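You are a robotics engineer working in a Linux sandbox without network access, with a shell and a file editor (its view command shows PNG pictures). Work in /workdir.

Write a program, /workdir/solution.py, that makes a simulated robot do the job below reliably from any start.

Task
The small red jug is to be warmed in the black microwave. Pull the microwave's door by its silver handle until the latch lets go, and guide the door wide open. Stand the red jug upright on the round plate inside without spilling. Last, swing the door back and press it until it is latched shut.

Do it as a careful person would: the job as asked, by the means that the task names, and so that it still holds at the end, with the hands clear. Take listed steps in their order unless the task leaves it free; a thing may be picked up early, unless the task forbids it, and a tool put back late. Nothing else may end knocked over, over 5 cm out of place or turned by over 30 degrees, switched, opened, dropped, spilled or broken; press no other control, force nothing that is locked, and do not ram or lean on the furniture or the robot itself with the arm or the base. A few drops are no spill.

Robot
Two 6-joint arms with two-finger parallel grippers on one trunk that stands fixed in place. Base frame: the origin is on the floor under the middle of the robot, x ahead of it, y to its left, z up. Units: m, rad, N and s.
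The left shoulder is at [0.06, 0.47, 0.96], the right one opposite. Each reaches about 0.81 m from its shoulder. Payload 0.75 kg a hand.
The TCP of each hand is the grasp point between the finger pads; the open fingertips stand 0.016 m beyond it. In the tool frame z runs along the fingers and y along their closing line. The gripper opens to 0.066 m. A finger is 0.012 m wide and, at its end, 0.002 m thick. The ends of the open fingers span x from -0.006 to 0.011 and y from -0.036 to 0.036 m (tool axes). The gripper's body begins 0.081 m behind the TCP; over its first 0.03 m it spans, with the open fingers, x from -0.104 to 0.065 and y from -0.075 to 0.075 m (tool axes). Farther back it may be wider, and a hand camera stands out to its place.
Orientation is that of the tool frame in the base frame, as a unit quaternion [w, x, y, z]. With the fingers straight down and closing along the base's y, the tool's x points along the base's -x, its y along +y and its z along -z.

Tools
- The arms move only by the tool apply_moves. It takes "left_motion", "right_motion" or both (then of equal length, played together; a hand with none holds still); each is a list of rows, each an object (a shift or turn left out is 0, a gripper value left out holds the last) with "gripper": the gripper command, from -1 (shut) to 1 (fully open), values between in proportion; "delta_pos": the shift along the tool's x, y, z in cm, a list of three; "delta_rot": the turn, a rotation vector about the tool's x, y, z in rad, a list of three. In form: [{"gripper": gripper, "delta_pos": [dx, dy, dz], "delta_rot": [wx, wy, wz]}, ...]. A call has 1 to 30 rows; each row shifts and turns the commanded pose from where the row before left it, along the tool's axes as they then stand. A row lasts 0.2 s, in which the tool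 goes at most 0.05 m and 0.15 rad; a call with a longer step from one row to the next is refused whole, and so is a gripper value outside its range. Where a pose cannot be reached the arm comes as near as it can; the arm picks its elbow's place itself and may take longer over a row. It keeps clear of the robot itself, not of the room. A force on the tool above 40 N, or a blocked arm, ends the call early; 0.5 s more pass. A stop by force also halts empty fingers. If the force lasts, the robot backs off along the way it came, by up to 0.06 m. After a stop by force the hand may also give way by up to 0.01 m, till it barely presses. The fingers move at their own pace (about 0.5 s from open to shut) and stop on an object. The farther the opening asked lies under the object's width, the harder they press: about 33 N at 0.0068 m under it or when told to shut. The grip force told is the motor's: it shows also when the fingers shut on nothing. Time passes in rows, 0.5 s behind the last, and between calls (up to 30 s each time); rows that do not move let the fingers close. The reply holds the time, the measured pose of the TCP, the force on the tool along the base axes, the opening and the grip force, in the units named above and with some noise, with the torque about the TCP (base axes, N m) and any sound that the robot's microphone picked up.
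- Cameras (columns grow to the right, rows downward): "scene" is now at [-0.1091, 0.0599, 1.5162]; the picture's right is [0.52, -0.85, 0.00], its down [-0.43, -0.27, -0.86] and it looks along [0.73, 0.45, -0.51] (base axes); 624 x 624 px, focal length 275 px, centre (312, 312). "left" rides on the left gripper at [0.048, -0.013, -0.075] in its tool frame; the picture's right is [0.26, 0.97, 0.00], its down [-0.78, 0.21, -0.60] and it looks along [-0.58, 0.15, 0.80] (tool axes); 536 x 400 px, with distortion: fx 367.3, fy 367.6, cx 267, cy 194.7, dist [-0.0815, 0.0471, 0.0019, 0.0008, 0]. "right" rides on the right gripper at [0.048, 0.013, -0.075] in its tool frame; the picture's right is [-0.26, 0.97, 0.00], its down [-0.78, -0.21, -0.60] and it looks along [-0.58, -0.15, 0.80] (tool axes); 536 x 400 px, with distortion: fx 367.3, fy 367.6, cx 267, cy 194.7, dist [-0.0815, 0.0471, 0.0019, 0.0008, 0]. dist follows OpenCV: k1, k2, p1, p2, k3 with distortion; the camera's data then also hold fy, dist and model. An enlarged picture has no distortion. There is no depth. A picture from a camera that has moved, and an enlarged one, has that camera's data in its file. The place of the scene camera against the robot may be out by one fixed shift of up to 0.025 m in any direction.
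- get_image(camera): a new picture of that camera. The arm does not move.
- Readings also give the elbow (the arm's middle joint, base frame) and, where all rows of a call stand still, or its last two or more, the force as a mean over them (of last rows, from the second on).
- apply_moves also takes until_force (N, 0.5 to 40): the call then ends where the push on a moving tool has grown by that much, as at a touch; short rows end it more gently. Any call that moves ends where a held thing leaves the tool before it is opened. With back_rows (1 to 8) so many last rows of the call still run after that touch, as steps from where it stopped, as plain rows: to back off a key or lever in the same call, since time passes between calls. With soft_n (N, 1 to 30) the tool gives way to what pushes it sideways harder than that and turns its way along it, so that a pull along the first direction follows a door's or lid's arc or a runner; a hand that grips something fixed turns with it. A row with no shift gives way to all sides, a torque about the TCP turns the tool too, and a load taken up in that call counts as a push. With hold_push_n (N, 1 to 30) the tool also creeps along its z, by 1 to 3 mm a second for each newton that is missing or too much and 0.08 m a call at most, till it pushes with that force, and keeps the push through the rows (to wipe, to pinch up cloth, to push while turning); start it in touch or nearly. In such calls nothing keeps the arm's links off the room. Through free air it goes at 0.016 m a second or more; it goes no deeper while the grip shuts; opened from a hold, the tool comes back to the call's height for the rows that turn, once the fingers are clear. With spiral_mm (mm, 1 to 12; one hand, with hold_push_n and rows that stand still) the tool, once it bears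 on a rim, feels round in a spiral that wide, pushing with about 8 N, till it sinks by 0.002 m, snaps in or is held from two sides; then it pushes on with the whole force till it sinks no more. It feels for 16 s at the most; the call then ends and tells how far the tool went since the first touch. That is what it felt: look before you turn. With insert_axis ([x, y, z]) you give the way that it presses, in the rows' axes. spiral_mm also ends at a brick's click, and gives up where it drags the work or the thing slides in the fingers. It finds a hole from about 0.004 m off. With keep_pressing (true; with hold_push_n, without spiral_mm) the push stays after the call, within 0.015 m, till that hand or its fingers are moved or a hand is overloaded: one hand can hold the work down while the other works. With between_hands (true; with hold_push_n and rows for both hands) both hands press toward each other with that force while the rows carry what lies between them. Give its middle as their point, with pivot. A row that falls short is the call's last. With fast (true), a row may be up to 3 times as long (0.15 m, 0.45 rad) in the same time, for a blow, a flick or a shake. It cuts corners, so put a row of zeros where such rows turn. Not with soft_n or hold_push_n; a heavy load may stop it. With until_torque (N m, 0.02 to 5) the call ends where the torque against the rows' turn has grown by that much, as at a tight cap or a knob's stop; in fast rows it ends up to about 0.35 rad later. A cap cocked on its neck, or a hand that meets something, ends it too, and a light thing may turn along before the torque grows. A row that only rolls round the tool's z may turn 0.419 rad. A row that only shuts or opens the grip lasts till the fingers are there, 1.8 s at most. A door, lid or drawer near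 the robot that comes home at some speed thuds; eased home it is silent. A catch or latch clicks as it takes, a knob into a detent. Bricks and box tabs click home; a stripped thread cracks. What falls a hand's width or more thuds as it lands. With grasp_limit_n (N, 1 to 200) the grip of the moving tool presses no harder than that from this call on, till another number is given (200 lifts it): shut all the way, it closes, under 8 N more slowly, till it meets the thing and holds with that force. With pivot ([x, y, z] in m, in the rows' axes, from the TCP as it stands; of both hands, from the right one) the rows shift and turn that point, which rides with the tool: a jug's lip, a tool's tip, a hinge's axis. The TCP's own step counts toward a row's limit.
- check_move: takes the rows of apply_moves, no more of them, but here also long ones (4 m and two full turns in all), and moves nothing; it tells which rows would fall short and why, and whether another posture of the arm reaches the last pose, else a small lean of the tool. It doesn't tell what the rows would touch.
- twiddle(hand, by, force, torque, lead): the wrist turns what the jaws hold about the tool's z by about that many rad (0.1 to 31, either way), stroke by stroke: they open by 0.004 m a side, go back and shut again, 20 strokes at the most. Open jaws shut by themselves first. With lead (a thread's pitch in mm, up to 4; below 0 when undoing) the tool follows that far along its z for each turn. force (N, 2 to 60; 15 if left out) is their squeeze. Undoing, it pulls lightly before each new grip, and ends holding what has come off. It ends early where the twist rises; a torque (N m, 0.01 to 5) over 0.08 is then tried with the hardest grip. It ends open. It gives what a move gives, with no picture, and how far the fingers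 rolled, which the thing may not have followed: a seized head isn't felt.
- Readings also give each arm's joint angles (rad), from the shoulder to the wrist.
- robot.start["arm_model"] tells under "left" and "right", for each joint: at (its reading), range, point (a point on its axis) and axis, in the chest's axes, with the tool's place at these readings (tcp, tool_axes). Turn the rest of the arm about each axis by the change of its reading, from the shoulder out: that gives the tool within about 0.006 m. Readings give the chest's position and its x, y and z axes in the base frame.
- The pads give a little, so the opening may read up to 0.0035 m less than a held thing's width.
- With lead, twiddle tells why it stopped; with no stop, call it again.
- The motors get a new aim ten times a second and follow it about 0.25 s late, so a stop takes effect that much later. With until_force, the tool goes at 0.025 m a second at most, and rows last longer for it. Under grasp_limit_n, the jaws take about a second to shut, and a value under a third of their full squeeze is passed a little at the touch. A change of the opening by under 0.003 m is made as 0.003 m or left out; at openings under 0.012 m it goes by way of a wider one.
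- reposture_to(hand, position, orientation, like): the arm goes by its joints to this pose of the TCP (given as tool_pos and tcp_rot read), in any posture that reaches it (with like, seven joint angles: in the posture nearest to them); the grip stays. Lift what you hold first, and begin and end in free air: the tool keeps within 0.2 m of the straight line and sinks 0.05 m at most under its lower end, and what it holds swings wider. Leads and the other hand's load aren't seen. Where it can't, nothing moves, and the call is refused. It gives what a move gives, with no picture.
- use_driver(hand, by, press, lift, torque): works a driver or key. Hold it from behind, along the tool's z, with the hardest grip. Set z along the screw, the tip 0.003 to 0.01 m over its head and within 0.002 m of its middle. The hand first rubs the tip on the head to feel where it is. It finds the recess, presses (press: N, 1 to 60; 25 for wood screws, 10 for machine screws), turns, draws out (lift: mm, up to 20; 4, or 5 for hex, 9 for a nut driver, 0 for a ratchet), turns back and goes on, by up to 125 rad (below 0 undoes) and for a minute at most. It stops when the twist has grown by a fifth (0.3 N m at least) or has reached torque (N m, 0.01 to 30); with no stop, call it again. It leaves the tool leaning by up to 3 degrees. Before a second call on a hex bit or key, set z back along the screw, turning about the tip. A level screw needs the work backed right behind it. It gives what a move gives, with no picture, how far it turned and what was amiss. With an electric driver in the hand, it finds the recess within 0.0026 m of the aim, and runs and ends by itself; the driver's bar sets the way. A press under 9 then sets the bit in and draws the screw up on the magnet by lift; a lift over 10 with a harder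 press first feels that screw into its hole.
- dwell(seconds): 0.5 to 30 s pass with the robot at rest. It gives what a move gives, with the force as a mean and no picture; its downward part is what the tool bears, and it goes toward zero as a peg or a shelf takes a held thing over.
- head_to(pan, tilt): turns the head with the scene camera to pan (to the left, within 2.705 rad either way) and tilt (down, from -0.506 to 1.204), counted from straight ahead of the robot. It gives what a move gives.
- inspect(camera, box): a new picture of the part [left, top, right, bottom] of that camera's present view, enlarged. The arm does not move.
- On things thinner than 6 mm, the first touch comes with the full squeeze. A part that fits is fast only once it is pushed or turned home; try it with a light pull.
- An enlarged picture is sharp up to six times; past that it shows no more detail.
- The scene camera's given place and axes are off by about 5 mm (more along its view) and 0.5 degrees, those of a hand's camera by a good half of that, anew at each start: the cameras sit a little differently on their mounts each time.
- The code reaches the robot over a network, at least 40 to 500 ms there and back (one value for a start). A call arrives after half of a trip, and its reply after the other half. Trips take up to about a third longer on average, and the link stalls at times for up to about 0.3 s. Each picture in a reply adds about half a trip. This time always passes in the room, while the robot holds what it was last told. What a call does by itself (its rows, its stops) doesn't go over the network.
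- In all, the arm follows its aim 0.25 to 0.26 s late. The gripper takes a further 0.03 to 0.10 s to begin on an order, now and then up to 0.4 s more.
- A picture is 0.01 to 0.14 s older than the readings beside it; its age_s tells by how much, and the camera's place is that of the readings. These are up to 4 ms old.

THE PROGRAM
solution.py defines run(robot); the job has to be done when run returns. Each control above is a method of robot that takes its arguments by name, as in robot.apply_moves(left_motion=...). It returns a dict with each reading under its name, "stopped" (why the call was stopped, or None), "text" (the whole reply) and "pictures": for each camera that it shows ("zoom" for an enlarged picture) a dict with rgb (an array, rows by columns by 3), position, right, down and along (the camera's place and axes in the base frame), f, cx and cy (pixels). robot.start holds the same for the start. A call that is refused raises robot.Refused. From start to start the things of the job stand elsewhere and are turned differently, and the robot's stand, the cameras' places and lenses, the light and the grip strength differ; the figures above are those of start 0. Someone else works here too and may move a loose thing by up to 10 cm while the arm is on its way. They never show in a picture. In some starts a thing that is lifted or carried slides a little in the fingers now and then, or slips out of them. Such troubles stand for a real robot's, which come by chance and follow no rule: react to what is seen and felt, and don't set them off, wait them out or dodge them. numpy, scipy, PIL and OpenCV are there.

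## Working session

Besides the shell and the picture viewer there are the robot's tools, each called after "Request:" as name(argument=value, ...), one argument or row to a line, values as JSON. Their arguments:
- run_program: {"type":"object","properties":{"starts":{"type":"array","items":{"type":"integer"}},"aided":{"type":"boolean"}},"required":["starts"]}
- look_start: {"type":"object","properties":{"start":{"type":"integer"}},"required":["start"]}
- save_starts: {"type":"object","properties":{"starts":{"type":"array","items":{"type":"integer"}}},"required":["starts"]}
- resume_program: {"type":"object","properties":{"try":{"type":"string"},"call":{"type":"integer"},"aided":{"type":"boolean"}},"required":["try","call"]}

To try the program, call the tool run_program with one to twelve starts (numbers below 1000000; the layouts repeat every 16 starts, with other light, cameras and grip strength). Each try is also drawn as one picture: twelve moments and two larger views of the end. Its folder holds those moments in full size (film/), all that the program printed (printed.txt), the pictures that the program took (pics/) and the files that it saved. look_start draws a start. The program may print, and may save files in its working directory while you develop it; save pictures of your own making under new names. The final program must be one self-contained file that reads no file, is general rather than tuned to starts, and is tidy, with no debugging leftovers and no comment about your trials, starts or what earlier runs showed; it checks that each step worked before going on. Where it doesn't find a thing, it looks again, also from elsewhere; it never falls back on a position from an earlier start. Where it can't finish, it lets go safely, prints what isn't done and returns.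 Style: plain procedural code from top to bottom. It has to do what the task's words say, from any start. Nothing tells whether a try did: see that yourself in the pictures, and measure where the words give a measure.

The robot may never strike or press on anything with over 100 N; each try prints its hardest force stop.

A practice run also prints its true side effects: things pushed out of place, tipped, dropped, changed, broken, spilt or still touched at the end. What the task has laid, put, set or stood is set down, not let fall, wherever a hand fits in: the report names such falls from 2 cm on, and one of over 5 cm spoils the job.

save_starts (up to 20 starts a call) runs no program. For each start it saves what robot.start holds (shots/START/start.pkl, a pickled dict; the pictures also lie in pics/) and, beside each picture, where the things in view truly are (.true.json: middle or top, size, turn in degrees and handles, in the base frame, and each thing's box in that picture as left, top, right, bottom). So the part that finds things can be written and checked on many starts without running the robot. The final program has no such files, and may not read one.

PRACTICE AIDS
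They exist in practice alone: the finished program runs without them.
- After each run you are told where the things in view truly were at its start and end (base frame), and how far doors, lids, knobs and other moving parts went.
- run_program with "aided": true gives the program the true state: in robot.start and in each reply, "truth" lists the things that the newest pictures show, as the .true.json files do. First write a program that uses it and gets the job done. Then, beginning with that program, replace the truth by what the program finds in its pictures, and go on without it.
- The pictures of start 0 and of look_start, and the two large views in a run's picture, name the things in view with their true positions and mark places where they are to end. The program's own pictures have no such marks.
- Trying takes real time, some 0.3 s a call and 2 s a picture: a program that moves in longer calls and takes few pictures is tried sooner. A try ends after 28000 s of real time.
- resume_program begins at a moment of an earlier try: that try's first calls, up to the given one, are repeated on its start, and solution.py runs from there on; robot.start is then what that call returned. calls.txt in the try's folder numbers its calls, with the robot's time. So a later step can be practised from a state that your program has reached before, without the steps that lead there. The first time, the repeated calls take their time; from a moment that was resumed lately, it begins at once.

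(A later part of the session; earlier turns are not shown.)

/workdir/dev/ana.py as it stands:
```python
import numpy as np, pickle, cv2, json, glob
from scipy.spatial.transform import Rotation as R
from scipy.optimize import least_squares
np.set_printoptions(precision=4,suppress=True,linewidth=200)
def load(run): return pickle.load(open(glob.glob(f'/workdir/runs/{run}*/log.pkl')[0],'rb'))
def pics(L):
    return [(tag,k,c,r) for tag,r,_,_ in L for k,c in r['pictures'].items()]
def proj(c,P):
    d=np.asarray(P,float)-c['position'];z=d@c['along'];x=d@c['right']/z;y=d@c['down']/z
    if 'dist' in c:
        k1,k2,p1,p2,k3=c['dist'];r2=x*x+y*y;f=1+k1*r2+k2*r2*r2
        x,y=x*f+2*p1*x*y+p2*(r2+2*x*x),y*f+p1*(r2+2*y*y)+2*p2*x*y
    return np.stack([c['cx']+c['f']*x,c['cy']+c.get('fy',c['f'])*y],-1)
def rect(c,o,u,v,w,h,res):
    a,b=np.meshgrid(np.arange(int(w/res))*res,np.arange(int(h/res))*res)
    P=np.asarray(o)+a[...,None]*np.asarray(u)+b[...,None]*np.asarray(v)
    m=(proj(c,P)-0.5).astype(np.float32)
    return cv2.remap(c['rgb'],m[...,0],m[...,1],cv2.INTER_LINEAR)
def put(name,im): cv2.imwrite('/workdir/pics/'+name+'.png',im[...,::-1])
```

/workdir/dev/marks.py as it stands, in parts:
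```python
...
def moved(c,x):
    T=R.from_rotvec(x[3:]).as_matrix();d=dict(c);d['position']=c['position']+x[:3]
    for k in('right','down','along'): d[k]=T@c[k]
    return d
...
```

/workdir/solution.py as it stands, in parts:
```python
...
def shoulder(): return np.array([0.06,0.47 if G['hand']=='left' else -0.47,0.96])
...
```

```bash
cd /workdir/dev; python3 - <<'E'
from ana import load
for tag,r,_,_ in load('013'):
    if tag=='press': print(r['text'][:1500]);print([k for k in r]);break
E
mkdir -p src; cat > src/a_head.py <<'E'
"""Open the microwave, stand the red jug on its plate and latch the door again.

Places are given in the oven's frame: the origin is on the floor under the door's hinge, x points
into the oven, y to its left and z up. A pose is a pair of the TCP's place and the tool's axes.
"""
from types import SimpleNamespace

import cv2
import numpy as np
from scipy.optimize import least_squares, minimize
from scipy.spatial.transform import Rotation

DEG = np.pi / 180
X, Y, Z = np.eye(3)
job = SimpleNamespace()


def require(holds, trouble):
    if not holds:
        raise RuntimeError(trouble)


def about(axis, angle):
    c, s = np.cos(angle), np.sin(angle)
    if axis == 'x':
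        return np.array([[1, 0, 0], [0, c, -s], [0, s, c]])
    if axis == 'y':
        return np.array([[c, 0, s], [0, 1, 0], [-s, 0, c]])
    return np.array([[c, -s, 0], [s, c, 0], [0, 0, 1]])


def wrap(angle):
    return (angle + np.pi) % (2 * np.pi) - np.pi


def heading(yaw):
    return np.array([np.cos(yaw), np.sin(yaw), 0.0])


def turn_between(axes, other):
    return Rotation.from_matrix(axes.T @ other).as_rotvec()

E
cat > src/b_arm.py <<'E'

# ---------------------------------------------------------------- the arm's geometry

UPPER_ARM, FOREARM, HAND, ELBOW_SET = 0.3059, 0.3, 0.2, 0.1974
FINGERTIP = 0.016
LONGEST = 0.6045
JOINT_LOW = np.array([-2.95, -1.75, 0.3, -2.95, -1.75, -2.95])
JOINT_HIGH = np.array([2.95, 1.17, 3.0, 2.95, 2.12, 2.95])
LEVEL = np.array([[0.0, 0, 1], [0, 1, 0], [-1, 0, 0]])


def facing(yaw, pitch, roll=0.0):
    """Tool axes for fingers that point along yaw and downward by pitch."""
    return about('z', yaw) @ about('y', pitch) @ LEVEL @ about('z', roll)


def bearing(point):
    return np.arctan2(point[1] - job.shoulder[1], point[0] - job.shoulder[0])


def distance(point):
    return np.hypot(point[0] - job.shoulder[0], point[1] - job.shoulder[1])


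def links(q, shoulder):
    """The elbow, the wrist, and the axes of the waist, the rolled forearm and the tool."""
    waist = about('z', q[0])
    elbow = shoulder + UPPER_ARM * waist @ about('y', q[1] + ELBOW_SET - np.pi / 2)[:, 0]
    forearm = waist @ about('y', q[1] + q[2] - np.pi / 2) @ about('x', q[3])
    tool = forearm @ about('y', q[4]) @ about('x', q[5]) @ LEVEL
    return elbow, elbow + FOREARM * forearm[:, 0], waist, forearm, tool


def pose_of(q, shoulder=None):
    _, wrist, _, _, tool = links(q, job.shoulder if shoulder is None else shoulder)
    return wrist + HAND * tool[:, 2], tool


def joints_for(pose, near, shoulder, damped):
    """Joint angles for a pose. Damped, the forearm is kept from spinning at a straight wrist."""
    place, axes = pose
    along = axes[:, 2]
    for _ in range(3 if damped else 1):
        wrist = place - HAND * along - shoulder
        span = np.clip(np.linalg.norm(wrist), 0.03, UPPER_ARM + FOREARM - 1e-4)
        rise = np.arctan2(wrist[2], np.hypot(wrist[0], wrist[1]))
        upper = rise + np.arccos((UPPER_ARM ** 2 + span ** 2 - FOREARM ** 2) / (2 * UPPER_ARM * span))
        fore = rise - np.arccos((FOREARM ** 2 + span ** 2 - UPPER_ARM ** 2) / (2 * FOREARM * span))
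        waist = near[0] + wrap(np.arctan2(wrist[1], wrist[0]) - near[0])
        frame = about('z', waist) @ about('y', -fore)
        z = frame.T @ axes[:, 2]
        share = min(1.0, (z[1] ** 2 + z[2] ** 2) / 0.03) if damped else 1.0
        roll = near[3] + share * wrap(2 * (np.arctan2(z[1], -z[2]) - near[3])) / 2
        if np.hypot(z[1], z[2]) < 1e-4:
            roll = near[3]
        pitch = np.arctan2(z[1] * np.sin(roll) - z[2] * np.cos(roll), z[0])
        frame = frame @ about('x', roll) @ about('y', pitch)
        along = frame[:, 0]
        if share == 1.0:
            break
    twist = np.arctan2(frame[:, 2] @ axes[:, 1], frame[:, 1] @ axes[:, 1])
    lift = np.pi / 2 - ELBOW_SET - upper
    return np.array([waist, lift, np.pi / 2 - lift - fore, roll, pitch, near[5] + wrap(twist - near[5])])


def solve(pose, near=None):
    """Joint angles that reach the pose, going on from near if it is given; None if there are none."""
    if np.linalg.norm(pose[0] - HAND * pose[1][:, 2] - job.shoulder) > LONGEST:
        return None
    q = joints_for(pose, job.offsets if near is None else near, job.shoulder, near is not None)
    return q if np.all((JOINT_LOW < q - job.offsets) & (q - job.offsets < JOINT_HIGH)) else None


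def joint_path(start, poses):
    """Joint angles along straight lines through the poses; None where the arm can't follow."""
    path, (place, axes) = [start], pose_of(start)
    for end, end_axes in poses:
        turn = turn_between(axes, end_axes)
        count = int(max(np.linalg.norm(end - place) / 0.01, np.linalg.norm(turn) / 0.04)) + 1
        for share in np.arange(1, count + 1) / count:
            pose = place + share * (end - place), axes @ Rotation.from_rotvec(share * turn).as_matrix()
            path.append(solve(pose, path[-1]))
            if path[-1] is None or np.abs(path[-1] - path[-2]).max() > 0.5:
                return None
        place, axes = end, end_axes
    return path


def joint_ramp(*stops):
    path = [stops[0]]
    for start, end in zip(stops, stops[1:]):
        path.extend(np.linspace(start, end, int(np.abs(end - start).max() / 0.03) + 2)[1:])
    return path

E
cat > src/c_move.py <<'E'

# ---------------------------------------------------------------- moving

def read_pose(reply):
    w, x, y, z = reply[job.hand + '_tcp_rot']
    return np.array(reply[job.hand + '_tool_pos']), Rotation.from_quat([x, y, z, w]).as_matrix()


def read_joints():
    """The joint angles as the motors read them, sharpened by the steadier reading of the pose."""
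    mirror = -1 if job.hand == 'left' else 1
    rough = np.delete(job.reply[job.hand + '_joint angles'], 2) * [mirror, 1, 1, mirror, 1, mirror]
    return joints_for(read_pose(job.reply), rough, job.read_shoulder, True)


def true_pose():
    return pose_of(read_joints() + job.offsets)


def width():
    return job.reply[job.hand + '_width']


def start_afresh():
    job.aim = read_pose(job.reply)
    job.q = read_joints() + job.offsets
    job.slip, job.trim = np.zeros(6), np.zeros(6)


def send(rows, **options):
    """One call of the arm. False if it was cut short, after which the command is the measured pose."""
    job.reply = job.robot.apply_moves(**{job.hand + '_motion': rows}, **options)
    job.heard += ''.join(line for line in job.reply['text'].splitlines() if line.startswith('heard'))
    if job.reply['stopped'] or 'out of reach' in job.reply['text']:
        start_afresh()
        return False
    return True


def friction_lead(q):
    """How far the command has to lie from q for the joints to stand there, by how they last moved."""
    return np.zeros(6)


def follow(path, pace=0.03, opening=None, **options):
    """Drive along a joint path, pace metres a row."""
    steps = []
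    for before, q in zip(path, path[1:]):
        job.slip = np.clip(job.slip + (q - before) / 0.003, -1, 1)
        steps.append(q - job.offsets + friction_lead(q) + job.trim)
    job.q = path[-1]
    poses = [pose_of(q, job.read_shoulder) for q in steps]
    rows, last = [], joints_for(job.aim, path[0] - job.offsets, job.read_shoulder, True)
    size = lambda k: max(np.linalg.norm(poses[k][0] - job.aim[0]) / pace,
                         np.linalg.norm(turn_between(job.aim[1], poses[k][1])) / min(0.14, 4 * pace),
                         np.abs(steps[k] - last).max() / 0.25)
    for k, (place, axes) in enumerate(poses):
        if k + 1 < len(poses) and size(k + 1) <= 1:
            continue
        count = int(size(k)) + 1
        shift, turn = (place - job.aim[0]) / count, turn_between(job.aim[1], axes) / count
        for part in range(count):
            now = job.aim[1] @ Rotation.from_rotvec(part * turn).as_matrix()
            rows.append({'delta_pos': (100 * shift @ now).tolist(), 'delta_rot': turn.tolist()})
        job.aim, last = (place, axes), steps[k]
    if opening is not None:
        rows[0]['gripper'] = opening / 0.033 - 1
    return all(send(rows[k:k + 30], **options) for k in range(0, len(rows), 30))


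def settle(within=0.0015):
    """Trim the command until the hand stands where the last move meant it to."""
    place, axes = pose_of(job.q)
    for _ in range(4):
        now, now_axes = true_pose()
        if np.linalg.norm(now - place) < within and np.linalg.norm(turn_between(now_axes, axes)) < 6 * within:
            return
        q = read_joints() + job.offsets
        job.trim = np.clip(job.trim + job.q - q, -0.04, 0.04)
        if not follow([q, job.q]):
            return


def take_arm(hand):
    job.hand = hand
    job.read_shoulder = np.array([0.06, 0.47 if hand == 'left' else -0.47, 0.96])
    job.shoulder, job.offsets = job.read_shoulder, np.zeros(6)
    start_afresh()

E
cat > src/x_log.py <<'E'

import pickle
np.set_printoptions(precision=4, suppress=True, linewidth=200)
LOG = []
def note(tag, **more):
    LOG.append(dict(tag=tag, **more))
def dump():
    pickle.dump(LOG, open('log.pkl', 'wb'))
E
cat > src/e9.py <<'E'
def run(robot):
    job.robot,job.reply,job.heard=robot,robot.start,''
    take_arm('left')
    rng=np.random.default_rng(1)
    def rec(tag,d): note(tag,q=job.q.copy(),qm=read_joints(),d=d,aim=job.aim,pose=read_pose(job.reply))
    rec('start',0)
    cam=robot.start['pictures']['scene']
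    for d,z,p,yw in ((0.3,1.15,70,0),(0.45,1.0,20,0),(0.62,1.3,15,0),(0.72,1.33,10,0),(0.45,0.95,90,0),(0.35,1.0,35,30),(0.5,1.25,45,-25),(0.25,1.1,90,0)):
        P=job.shoulder*[1,1,0]+heading(-0.3)*d+z*Z
        q=solve((P,facing(-0.3+yw*DEG,p*DEG)))
        if q is None: q=solve((P-0.05*heading(-0.3),facing(-0.3,p*DEG)))
        s=rng.choice([-1,1],6)
        for sg in(1,-1):
            follow(joint_ramp(job.q,q-0.06*sg*s),0.045);follow(joint_ramp(job.q,q),0.015);rec('slow',sg*s)
        follow(joint_ramp(job.q,q-0.06*s),0.045);follow(joint_ramp(job.q,q),0.045);rec('fast',s)
    if robot.start['truth']:
        P=np.array([0.3,0.2,1.25])
        for k,M in enumerate((facing(-0.9,60*DEG),facing(-0.9,0),facing(-0.9,0,np.pi/2),facing(0.3,75*DEG))):
            q=solve((P,M))
            if q is None: print('skip',k);continue
            follow(joint_ramp(job.q,q),0.045);p,M=read_pose(job.reply)
            d=p-0.1*M[:,2]-cam['position'];u=np.array([d@cam['right'],d@cam['down']])/(d@cam['along'])*cam['f']+312
            u=np.clip(u,130,494).astype(int).tolist()
            note('hand',pose=(p,M),q=read_joints(),cam=robot.inspect(camera='scene',box=[u[0]-130,u[1]-130,u[0]+130,u[1]+130])['pictures']['zoom'])
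    dump()
E
cat > ../mk.sh <<'E'
#!/bin/bash
cd /workdir/dev/src && cat "$@" > /workdir/solution.py && python3 -m py_compile /workdir/solution.py
E
../mk.sh a_head.py b_arm.py c_move.py x_log.py e9.py; cd ..; python3 - <<'E'
from solution import *
job.shoulder=np.array([.06,.47,.96]);job.offsets=np.zeros(6)
rng=np.random.default_rng(0);m=0
for i in range(2000):
    q=rng.uniform([-1,-.5,.5,-1.5,-1.5,-2],[1,1,2.2,1.5,1.5,2]);r=solve(pose_of(q))
    if r is not None and links(q,job.shoulder)[1][0]>0.1: m=max(m,abs(r-q).max())
print(m,pose_of(np.array([-0.201,-0.271,1.581,0,1.838,-0.199])))
E
```

```text
clock: 78.8
left_tool_pos: [0.4324, 0.4736, 0.7134]
left_tcp_rot: [-0.085, -0.007, 0.996, 0.0]
left_ft_force: [-3.3, -0.9, 5.7]
left_mean force: [-5.78, 0.02, 6.4]
left_moment: [-0.09, 0.43, 0.08]
left_width: 0.0269
left_grip_force: 0.0
left_joint angles: [-0.009, 0.679, 0.0, 1.852, -0.002, 0.782, 0.005]
left_elbow: [0.2951, 0.472, 1.1559]
right_tool_pos: [0.2419, -0.5525, 1.1454]
right_tcp_rot: [0.088, 0.201, 0.976, -0.003]
right_ft_force: [1.3, -1.4, 0.2]
right_mean force: [1.67, -0.82, 0.51]
right_moment: [0.03, -0.05, 0.06]
right_width: 0.066
right_grip_force: 0.0
right_joint angles: [-0.466, -0.592, 0.0, 1.824, 0.04, 1.737, -0.049]
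right_elbow: [-0.045, -0.4171, 1.2421]
left joints allow a turn about the tool's z of: [2.967, -2.967]
chest position: [0.0001, 0.0002, 0.96]
chest axes: [[1.0, 0.0, 0.0], [0.0, 1.0, 0.0], [0.0, 0.0, 1.0]]
head pan, tilt: [0.099, 0.901]
stops so far: 1, the hardest at 40 N
['stopped', 'text', 'clock', 'left_tool_pos', 'left_tcp_rot', 'left_ft_force', 'left_mean force', 'left_moment', 'left_width', 'left_grip_force', 'left_joint angles', 'left_elbow', 'right_tool_pos', 'right_tcp_rot', 'right_ft_force', 'right_mean force', 'right_moment', 'right_width', 'right_grip_force', 'right_joint angles', 'right_elbow', "left joints allow a turn about the tool's z of", 'chest position', 'chest axes', 'head pan, tilt', 'stops so far', 'truth', 'pictures']
1.2832042034103697 (array([0.3207, 0.4169, 1.1424]), array([[-1.    ,  0.002 , -0.0063],
       [ 0.002 ,  1.    ,  0.0013],
       [ 0.0063,  0.0013, -1.    ]]))
```

Request:
run_program(
  starts=[16,17],
  aided=true,
)

```text
start 16: the program crashed; ended at 28 s after 18 calls; force stops 6, the hardest at 49 N; side effects: microwave door is still touched; picture: runs/014_start16/film.png
truly, at the start (base frame, m): microwave door middle [0.646, 0.436, 1.011], turned to 0.0 degrees (shut 0.0, open 100.0); starter culture jug middle [0.81, 0.18, 1.183], turned 38.0 degrees
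truly, at the end (base frame, m): microwave door middle [0.646, 0.436, 1.011], turned to -0.0 degrees (shut 0.0, open 100.0); starter culture jug middle [0.81, 0.18, 1.183], turned 38.0 degrees; microwave time dial middle [0.621, 0.192, 1.017], turned to -0.0 degrees (shut 0.0, open 330.0); microwave stop button middle [0.63, 0.214, 0.909], slid to -0.0 (shut 0.0, open 0.002); microwave start button middle [0.63, 0.17, 0.909], slid to -0.0 (shut 0.0, open 0.002); microwave turntable middle [0.826, 0.428, 0.908], turned to 0.0 degrees (shut 0.0, open 90.0); first sideboard drawer middle [0.749, 0.39, 0.721], slid to 0.0 (shut 0.0, open 0.32)
truly, parts that move: microwave door turns from 0 (shut) to 100 (open) degrees: 0 at the start, 0 to 0 on the way, -0 at the end; microwave time dial turns from 0 (shut) to 330 (open) degrees: -0 at the start, -0 to -0 on the way, -0 at the end; microwave stop button slides from 0 (shut) to 2 (open) mm: -0 at the start, -0 to -0 on the way, -0 at the end; microwave start button slides from 0 (shut) to 2 (open) mm: -0 at the start, -0 to -0 on the way, -0 at the end; microwave turntable turns from 0 (shut) to 90 (open) degrees: 0 at the start, 0 to 0 on the way, 0 at the end; first sideboard drawer slides from 0 (shut) to 320 (open) mm: 0 at the start, 0 to 0 on the way, 0 at the end
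Traceback (most recent call last):
  File "solution.py", line 247, in run
    follow(joint_ramp(job.q,q-0.06*sg*s),0.045);follow(joint_ramp(job.q,q),0.015);rec('slow',sg*s)
                            ~^~~~~~~~~~
TypeError: unsupported operand type(s) for -: 'NoneType' and 'float'

start 17: the program crashed; ended at 31 s after 18 calls; force stops 0; side effects: none; picture: runs/014_start17/film.png
truly, at the start (base frame, m): microwave door middle [0.646, 0.536, 1.011], turned to 0.0 degrees (shut 0.0, open 100.0); starter culture jug middle [0.854, 0.368, 1.183], turned -21.0 degrees; microwave time dial middle [0.621, 0.292, 1.017], turned to -0.0 degrees (shut 0.0, open 330.0); microwave stop button middle [0.63, 0.314, 0.909], slid to -0.0 (shut 0.0, open 0.002); microwave start button middle [0.63, 0.27, 0.909], slid to -0.0 (shut 0.0, open 0.002)
truly, at the end (base frame, m): microwave door middle [0.646, 0.536, 1.011], turned to 0.0 degrees (shut 0.0, open 100.0); starter culture jug middle [0.854, 0.368, 1.183], turned -21.0 degrees; microwave plate top [0.826, 0.528, 0.912], turned -90.0 degrees; microwave time dial middle [0.621, 0.292, 1.017], turned to -0.0 degrees (shut 0.0, open 330.0); microwave start button middle [0.63, 0.27, 0.909], slid to -0.0 (shut 0.0, open 0.002); microwave stop button middle [0.63, 0.314, 0.909], slid to -0.0 (shut 0.0, open 0.002); rice cooker lid middle [0.841, -0.02, 1.075], turned -90.0 degrees; book middle [0.957, 0.421, 1.589], turned -89.0 degrees
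truly, parts that move: microwave door turns from 0 (shut) to 100 (open) degrees: 0 at the start, 0 to 0 on the way, 0 at the end; microwave time dial turns from 0 (shut) to 330 (open) degrees: -0 at the start, -0 to -0 on the way, -0 at the end; microwave stop button slides from 0 (shut) to 2 (open) mm: -0 at the start, -0 to -0 on the way, -0 at the end; microwave start button slides from 0 (shut) to 2 (open) mm: -0 at the start, -0 to -0 on the way, -0 at the end; rice cooker heat dial turns from 210 (shut) to 0 (open) degrees: 210 at the start, 210 to 210 on the way, 210 at the end; microwave turntable turns from 0 (shut) to 90 (open) degrees: 0 at the start, 0 to 0 on the way, 0 at the end; first sideboard drawer slides from 0 (shut) to 320 (open) mm: 0 at the start, 0 to 0 on the way, 0 at the end
Traceback (most recent call last):
  File "solution.py", line 247, in run
    follow(joint_ramp(job.q,q-0.06*sg*s),0.045);follow(joint_ramp(job.q,q),0.015);rec('slow',sg*s)
                            ~^~~~~~~~~~
TypeError: unsupported operand type(s) for -: 'NoneType' and 'float'
```

```bash
cd /workdir/dev
cat > mock.py <<'E'
import numpy as np,pickle
from scipy.spatial.transform import Rotation
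class Mock:
    def __init__(s,sol,start=0,watch=None):
        s.sol=sol;s.start=pickle.load(open(f'/workdir/shots/{start}/start.pkl','rb'));s.start['truth']=[1];s.watch=watch;s.q={};s.pose={};s.w={'left':.066,'right':.066};s.t=0;s.calls=0
        for h in('left','right'):
            m=-1 if h=='left' else 1
            s.q[h]=np.delete(s.start[h+'_joint angles'],2)*[m,1,1,m,1,m];w,x,y,z=s.start[h+'_tcp_rot']
            s.pose[h]=(np.array(s.start[h+'_tool_pos']),Rotation.from_quat([x,y,z,w]).as_matrix())
    def reply(s):
        r={'stopped':None,'text':'','pictures':{'zoom':None},'clock':s.t}
        for h in s.q:
            m=-1 if h=='left' else 1;x,y,z,w=Rotation.from_matrix(s.pose[h][1]).as_quat()
            r.update({h+'_joint angles':np.insert(s.q[h]*[m,1,1,m,1,m],2,0),h+'_tool_pos':s.pose[h][0],h+'_tcp_rot':[w,x,y,z],h+'_width':s.w[h],h+'_ft_force':[0,0,0]})
        return r
    def apply_moves(s,**k):
        h='left' if 'left_motion' in k else 'right';rows=k[h+'_motion'];assert 1<=len(rows)<=30;s.calls+=1;s.t+=.8
        for r in rows:
            d=np.array(r.get('delta_pos',[0,0,0]))/100;t=np.array(r.get('delta_rot',[0,0,0]));assert np.linalg.norm(d)<=.05 and np.linalg.norm(t)<=.15,r
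            p,M=s.pose[h];s.pose[h]=(p+M@d,M@Rotation.from_rotvec(t).as_matrix());s.t+=.2
            if 'gripper' in r: assert -1<=r['gripper']<=1.0;s.w[h]=(r['gripper']+1)*.033
            s.q[h]=s.sol.joints_for(s.pose[h],s.q[h],np.array([.06,.47 if h=='left' else -.47,.96]),True)
            if s.watch: s.watch(s,h)
        return s.reply()
    def inspect(s,**k): return s.reply()
E
cat > src/e9.py <<'E'
def run(robot):
    job.robot,job.reply,job.heard=robot,robot.start,''
    take_arm('left')
    rng=np.random.default_rng(1)
    def rec(tag,d): note(tag,q=job.q.copy(),qm=read_joints(),d=d,aim=job.aim,pose=read_pose(job.reply))
    rec('start',0)
    cam=robot.start['pictures']['scene']
    follow(joint_ramp(job.q,job.q*[0,1,1,1,1,1]+[-1.0,0,0,0,0,0]),0.045)
    for d,z,p,yw in ((0.3,1.15,70,0),(0.45,1.05,20,0),(0.62,1.28,15,0),(0.70,1.22,15,0),(0.76,1.0,35,0),(0.5,0.98,90,0),(0.38,1.05,35,30),(0.5,1.25,45,-25),(0.25,1.1,90,0)):
        P=job.shoulder*[1,1,0]+heading(-1.0)*d+z*Z
        q=solve((P,facing(-1.0+yw*DEG,p*DEG)))
        s=rng.choice([-1,1],6)
        for sg in(1,-1):
            follow(joint_ramp(job.q,q-0.06*sg*s),0.045);follow(joint_ramp(job.q,q),0.015);rec('slow',sg*s)
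        follow(joint_ramp(job.q,q-0.06*s),0.045);follow(joint_ramp(job.q,q),0.045);rec('fast',s)
    P=np.array([0.3,0.1,1.25])
    for k,M in enumerate((facing(-1.2,60*DEG),facing(-1.2,0),facing(-1.2,0,np.pi/2),facing(0.1,75*DEG))):
        q=solve((P,M))
        if q is None: print('skip',k);continue
        follow(joint_ramp(job.q,q),0.045);p,M=read_pose(job.reply)
        d=p-0.1*M[:,2]-cam['position'];u=np.array([d@cam['right'],d@cam['down']])/(d@cam['along'])*cam['f']+312
        u=np.clip(u,130,494).astype(int).tolist()
        note('hand',pose=(p,M),q=read_joints(),cam=robot.inspect(camera='scene',box=[u[0]-130,u[1]-130,u[0]+130,u[1]+130])['pictures']['zoom'])
    dump()
E
../mk.sh a_head.py b_arm.py c_move.py x_log.py e9.py; cd /tmp; PYTHONPATH=/workdir:/workdir/dev python3 - <<'E'
import solution as S,mock
from solution import *
job.shoulder=np.array([.06,.47,.96]);job.offsets=np.zeros(6)
rng=np.random.default_rng(0);n=0
for i in range(2000):
    q=rng.uniform([-1,-.5,.5,-1.5,-1.5,-2],[1,1,2.2,1.5,1.5,2]);r=solve(pose_of(q))
    if r is not None and abs(r-q).max()>1e-6:
        n+=1
        if n<4: print(q,r,links(q,job.shoulder)[1])
print(n)
P=[];m=mock.Mock(S,1,lambda s,h:P.append(s.pose[h][0]));run(m);P=np.array(P);print(m.t,m.calls,P.min(0),P.max(0),max(abs(l['q']-l['qm']).max() for l in LOG if 'qm' in l))
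E
```

```text
Traceback (most recent call last):
  File "<stdin>", line 1, in <module>
  File "/workdir/solution.py", line 8, in <module>
    import cv2
ModuleNotFoundError: No module named 'cv2'
```

```bash
cd /workdir/dev; echo $PYTHONPATH; cat > /tmp/d1.py <<'E'
import sys,os;sys.path[:0]=['/workdir','/workdir/dev'];os.chdir('/tmp')
import solution as S,mock
from solution import *
job.shoulder=np.array([.06,.47,.96]);job.offsets=np.zeros(6)
rng=np.random.default_rng(0);n=0
for i in range(2000):
    q=rng.uniform([-1,-.5,.5,-1.5,-1.5,-2],[1,1,2.2,1.5,1.5,2]);r=solve(pose_of(q))
    if r is not None and abs(r-q).max()>1e-6:
        n+=1
        if n<4: print(q,r,links(q,job.shoulder)[1])
print(n)
P=[];m=mock.Mock(S,1,lambda s,h:P.append(s.pose[h][0]));run(m);P=np.array(P);print(m.t,m.calls,P.min(0),P.max(0),max(abs(l['q']-l['qm']).max() for l in LOG if 'qm' in l))
E
python3 /tmp/d1.py
```

```text
[ 0.1554  0.4034  2.1361 -1.2832 -0.0001  0.9764] [ 0.1554  0.4034  2.1361  0.     -0.     -0.3068] [0.3987 0.5231 0.9651]
[ 0.9003 -0.4542  0.6124 -1.4166  0.4978 -1.1191] [-2.2413 -0.3515  0.6124 -0.8381 -0.6877  1.3365] [0.0411 0.4462 1.5521]
[-0.5237 -0.4934  0.556   1.4702 -0.7646 -1.8367] [ 2.6179 -0.2564  0.556  -1.3008 -0.7961 -2.3524] [-0.001   0.5052  1.552 ]
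12Traceback (most recent call last):
  File "/tmp/d1.py", line 12, in <module>
    P=[];m=mock.Mock(S,1,lambda s,h:P.append(s.pose[h][0]));run(m);P=np.array(P);print(m.t,m.calls,P.min(0),P.max(0),max(abs(l['q']-l['qm']).max() for l in LOG if 'qm' in l))
                                                            ~~~^^^
  File "/workdir/solution.py", line 247, in run
    follow(joint_ramp(job.q,q-0.06*sg*s),0.045);follow(joint_ramp(job.q,q),0.015);rec('slow',sg*s)
                            ~^~~~~~~~~~
TypeError: unsupported operand type(s) for -: 'NoneType' and 'float'
```

```bash
cd /workdir; ls; ls dev dev/src; cat mk.sh; cat dev/src/a_head.py dev/src/b_arm.py dev/src/c_move.py dev/src/x_log.py
```

```text
__pycache__
dev
mk.sh
mont.py
pics
runs
shots
solution.py
start0
dev:
ana.py
e1.py
e2.py
e3.py
e4.py
e5.py
e6.py
e7.py
e8.py
lib.py
lib2.py
lib3.py
marks.py
mock.py
obs.pkl
src
t1.py
t2.py
t3.py
t4.py
t5.py
vis.py

dev/src:
a_head.py
b_arm.py
c_move.py
e9.py
x_log.py
#!/bin/bash
cd /workdir/dev/src && cat "$@" > /workdir/solution.py && python3 -m py_compile /workdir/solution.py
"""Open the microwave, stand the red jug on its plate and latch the door again.

Places are given in the oven's frame: the origin is on the floor under the door's hinge, x points
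into the oven, y to its left and z up. A pose is a pair of the TCP's place and the tool's axes.
"""
from types import SimpleNamespace

import cv2
import numpy as np
from scipy.optimize import least_squares, minimize
from scipy.spatial.transform import Rotation

DEG = np.pi / 180
X, Y, Z = np.eye(3)
job = SimpleNamespace()


def require(holds, trouble):
    if not holds:
        raise RuntimeError(trouble)


def about(axis, angle):
    c, s = np.cos(angle), np.sin(angle)
    if axis == 'x':
        return np.array([[1, 0, 0], [0, c, -s], [0, s, c]])
    if axis == 'y':
        return np.array([[c, 0, s], [0, 1, 0], [-s, 0, c]])
    return np.array([[c, -s, 0], [s, c, 0], [0, 0, 1]])


def wrap(angle):
    return (angle + np.pi) % (2 * np.pi) - np.pi


def heading(yaw):
    return np.array([np.cos(yaw), np.sin(yaw), 0.0])


def turn_between(axes, other):
    return Rotation.from_matrix(axes.T @ other).as_rotvec()


# ---------------------------------------------------------------- the arm's geometry

UPPER_ARM, FOREARM, HAND, ELBOW_SET = 0.3059, 0.3, 0.2, 0.1974
FINGERTIP = 0.016
LONGEST = 0.6045
JOINT_LOW = np.array([-2.95, -1.75, 0.3, -2.95, -1.75, -2.95])
JOINT_HIGH = np.array([2.95, 1.17, 3.0, 2.95, 2.12, 2.95])
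LEVEL = np.array([[0.0, 0, 1], [0, 1, 0], [-1, 0, 0]])


def facing(yaw, pitch, roll=0.0):
    """Tool axes for fingers that point along yaw and downward by pitch."""
    return about('z', yaw) @ about('y', pitch) @ LEVEL @ about('z', roll)


def bearing(point):
    return np.arctan2(point[1] - job.shoulder[1], point[0] - job.shoulder[0])


def distance(point):
    return np.hypot(point[0] - job.shoulder[0], point[1] - job.shoulder[1])


def links(q, shoulder):
    """The elbow, the wrist, and the axes of the waist, the rolled forearm and the tool."""
    waist = about('z', q[0])
    elbow = shoulder + UPPER_ARM * waist @ about('y', q[1] + ELBOW_SET - np.pi / 2)[:, 0]
    forearm = waist @ about('y', q[1] + q[2] - np.pi / 2) @ about('x', q[3])
    tool = forearm @ about('y', q[4]) @ about('x', q[5]) @ LEVEL
    return elbow, elbow + FOREARM * forearm[:, 0], waist, forearm, tool


def pose_of(q, shoulder=None):
    _, wrist, _, _, tool = links(q, job.shoulder if shoulder is None else shoulder)
    return wrist + HAND * tool[:, 2], tool


def joints_for(pose, near, shoulder, damped):
    """Joint angles for a pose. Damped, the forearm is kept from spinning at a straight wrist."""
    place, axes = pose
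    along = axes[:, 2]
    for _ in range(3 if damped else 1):
        wrist = place - HAND * along - shoulder
        span = np.clip(np.linalg.norm(wrist), 0.03, UPPER_ARM + FOREARM - 1e-4)
        rise = np.arctan2(wrist[2], np.hypot(wrist[0], wrist[1]))
        upper = rise + np.arccos((UPPER_ARM ** 2 + span ** 2 - FOREARM ** 2) / (2 * UPPER_ARM * span))
        fore = rise - np.arccos((FOREARM ** 2 + span ** 2 - UPPER_ARM ** 2) / (2 * FOREARM * span))
        waist = near[0] + wrap(np.arctan2(wrist[1], wrist[0]) - near[0])
        frame = about('z', waist) @ about('y', -fore)
        z = frame.T @ axes[:, 2]
        share = min(1.0, (z[1] ** 2 + z[2] ** 2) / 0.03) if damped else 1.0
        roll = near[3] + share * wrap(2 * (np.arctan2(z[1], -z[2]) - near[3])) / 2
        if np.hypot(z[1], z[2]) < 1e-4:
            roll = near[3]
        pitch = np.arctan2(z[1] * np.sin(roll) - z[2] * np.cos(roll), z[0])
        frame = frame @ about('x', roll) @ about('y', pitch)
        along = frame[:, 0]
        if share == 1.0:
            break
    twist = np.arctan2(frame[:, 2] @ axes[:, 1], frame[:, 1] @ axes[:, 1])
    lift = np.pi / 2 - ELBOW_SET - upper
    return np.array([waist, lift, np.pi / 2 - lift - fore, roll, pitch, near[5] + wrap(twist - near[5])])


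def solve(pose, near=None):
    """Joint angles that reach the pose, going on from near if it is given; None if there are none."""
    if np.linalg.norm(pose[0] - HAND * pose[1][:, 2] - job.shoulder) > LONGEST:
        return None
    q = joints_for(pose, job.offsets if near is None else near, job.shoulder, near is not None)
    return q if np.all((JOINT_LOW < q - job.offsets) & (q - job.offsets < JOINT_HIGH)) else None


def joint_path(start, poses):
    """Joint angles along straight lines through the poses; None where the arm can't follow."""
    path, (place, axes) = [start], pose_of(start)
    for end, end_axes in poses:
        turn = turn_between(axes, end_axes)
        count = int(max(np.linalg.norm(end - place) / 0.01, np.linalg.norm(turn) / 0.04)) + 1
        for share in np.arange(1, count + 1) / count:
            pose = place + share * (end - place), axes @ Rotation.from_rotvec(share * turn).as_matrix()
            path.append(solve(pose, path[-1]))
            if path[-1] is None or np.abs(path[-1] - path[-2]).max() > 0.5:
                return None
        place, axes = end, end_axes
    return path


def joint_ramp(*stops):
    path = [stops[0]]
    for start, end in zip(stops, stops[1:]):
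        path.extend(np.linspace(start, end, int(np.abs(end - start).max() / 0.03) + 2)[1:])
    return path


# ---------------------------------------------------------------- moving

def read_pose(reply):
    w, x, y, z = reply[job.hand + '_tcp_rot']
    return np.array(reply[job.hand + '_tool_pos']), Rotation.from_quat([x, y, z, w]).as_matrix()


def read_joints():
    """The joint angles as the motors read them, sharpened by the steadier reading of the pose."""
    mirror = -1 if job.hand == 'left' else 1
    rough = np.delete(job.reply[job.hand + '_joint angles'], 2) * [mirror, 1, 1, mirror, 1, mirror]
    return joints_for(read_pose(job.reply), rough, job.read_shoulder, True)


def true_pose():
    return pose_of(read_joints() + job.offsets)


def width():
    return job.reply[job.hand + '_width']


def start_afresh():
    job.aim = read_pose(job.reply)
    job.q = read_joints() + job.offsets
    job.slip, job.trim = np.zeros(6), np.zeros(6)


def send(rows, **options):
    """One call of the arm. False if it was cut short, after which the command is the measured pose."""
    job.reply = job.robot.apply_moves(**{job.hand + '_motion': rows}, **options)
    job.heard += ''.join(line for line in job.reply['text'].splitlines() if line.startswith('heard'))
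    if job.reply['stopped'] or 'out of reach' in job.reply['text']:
        start_afresh()
        return False
    return True


def friction_lead(q):
    """How far the command has to lie from q for the joints to stand there, by how they last moved."""
    return np.zeros(6)


def follow(path, pace=0.03, opening=None, **options):
    """Drive along a joint path, pace metres a row."""
    steps = []
    for before, q in zip(path, path[1:]):
        job.slip = np.clip(job.slip + (q - before) / 0.003, -1, 1)
        steps.append(q - job.offsets + friction_lead(q) + job.trim)
    job.q = path[-1]
    poses = [pose_of(q, job.read_shoulder) for q in steps]
    rows, last = [], joints_for(job.aim, path[0] - job.offsets, job.read_shoulder, True)
    size = lambda k: max(np.linalg.norm(poses[k][0] - job.aim[0]) / pace,
                         np.linalg.norm(turn_between(job.aim[1], poses[k][1])) / min(0.14, 4 * pace),
                         np.abs(steps[k] - last).max() / 0.25)
    for k, (place, axes) in enumerate(poses):
        if k + 1 < len(poses) and size(k + 1) <= 1:
            continue
        count = int(size(k)) + 1
        shift, turn = (place - job.aim[0]) / count, turn_between(job.aim[1], axes) / count
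        for part in range(count):
            now = job.aim[1] @ Rotation.from_rotvec(part * turn).as_matrix()
            rows.append({'delta_pos': (100 * shift @ now).tolist(), 'delta_rot': turn.tolist()})
        job.aim, last = (place, axes), steps[k]
    if opening is not None:
        rows[0]['gripper'] = opening / 0.033 - 1
    return all(send(rows[k:k + 30], **options) for k in range(0, len(rows), 30))


def settle(within=0.0015):
    """Trim the command until the hand stands where the last move meant it to."""
    place, axes = pose_of(job.q)
    for _ in range(4):
        now, now_axes = true_pose()
        if np.linalg.norm(now - place) < within and np.linalg.norm(turn_between(now_axes, axes)) < 6 * within:
            return
        q = read_joints() + job.offsets
        job.trim = np.clip(job.trim + job.q - q, -0.04, 0.04)
        if not follow([q, job.q]):
            return


def take_arm(hand):
    job.hand = hand
    job.read_shoulder = np.array([0.06, 0.47 if hand == 'left' else -0.47, 0.96])
    job.shoulder, job.offsets = job.read_shoulder, np.zeros(6)
    start_afresh()


import pickle
np.set_printoptions(precision=4, suppress=True, linewidth=200)
LOG = []
def note(tag, **more):
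    LOG.append(dict(tag=tag, **more))
def dump():
    pickle.dump(LOG, open('log.pkl', 'wb'))
```

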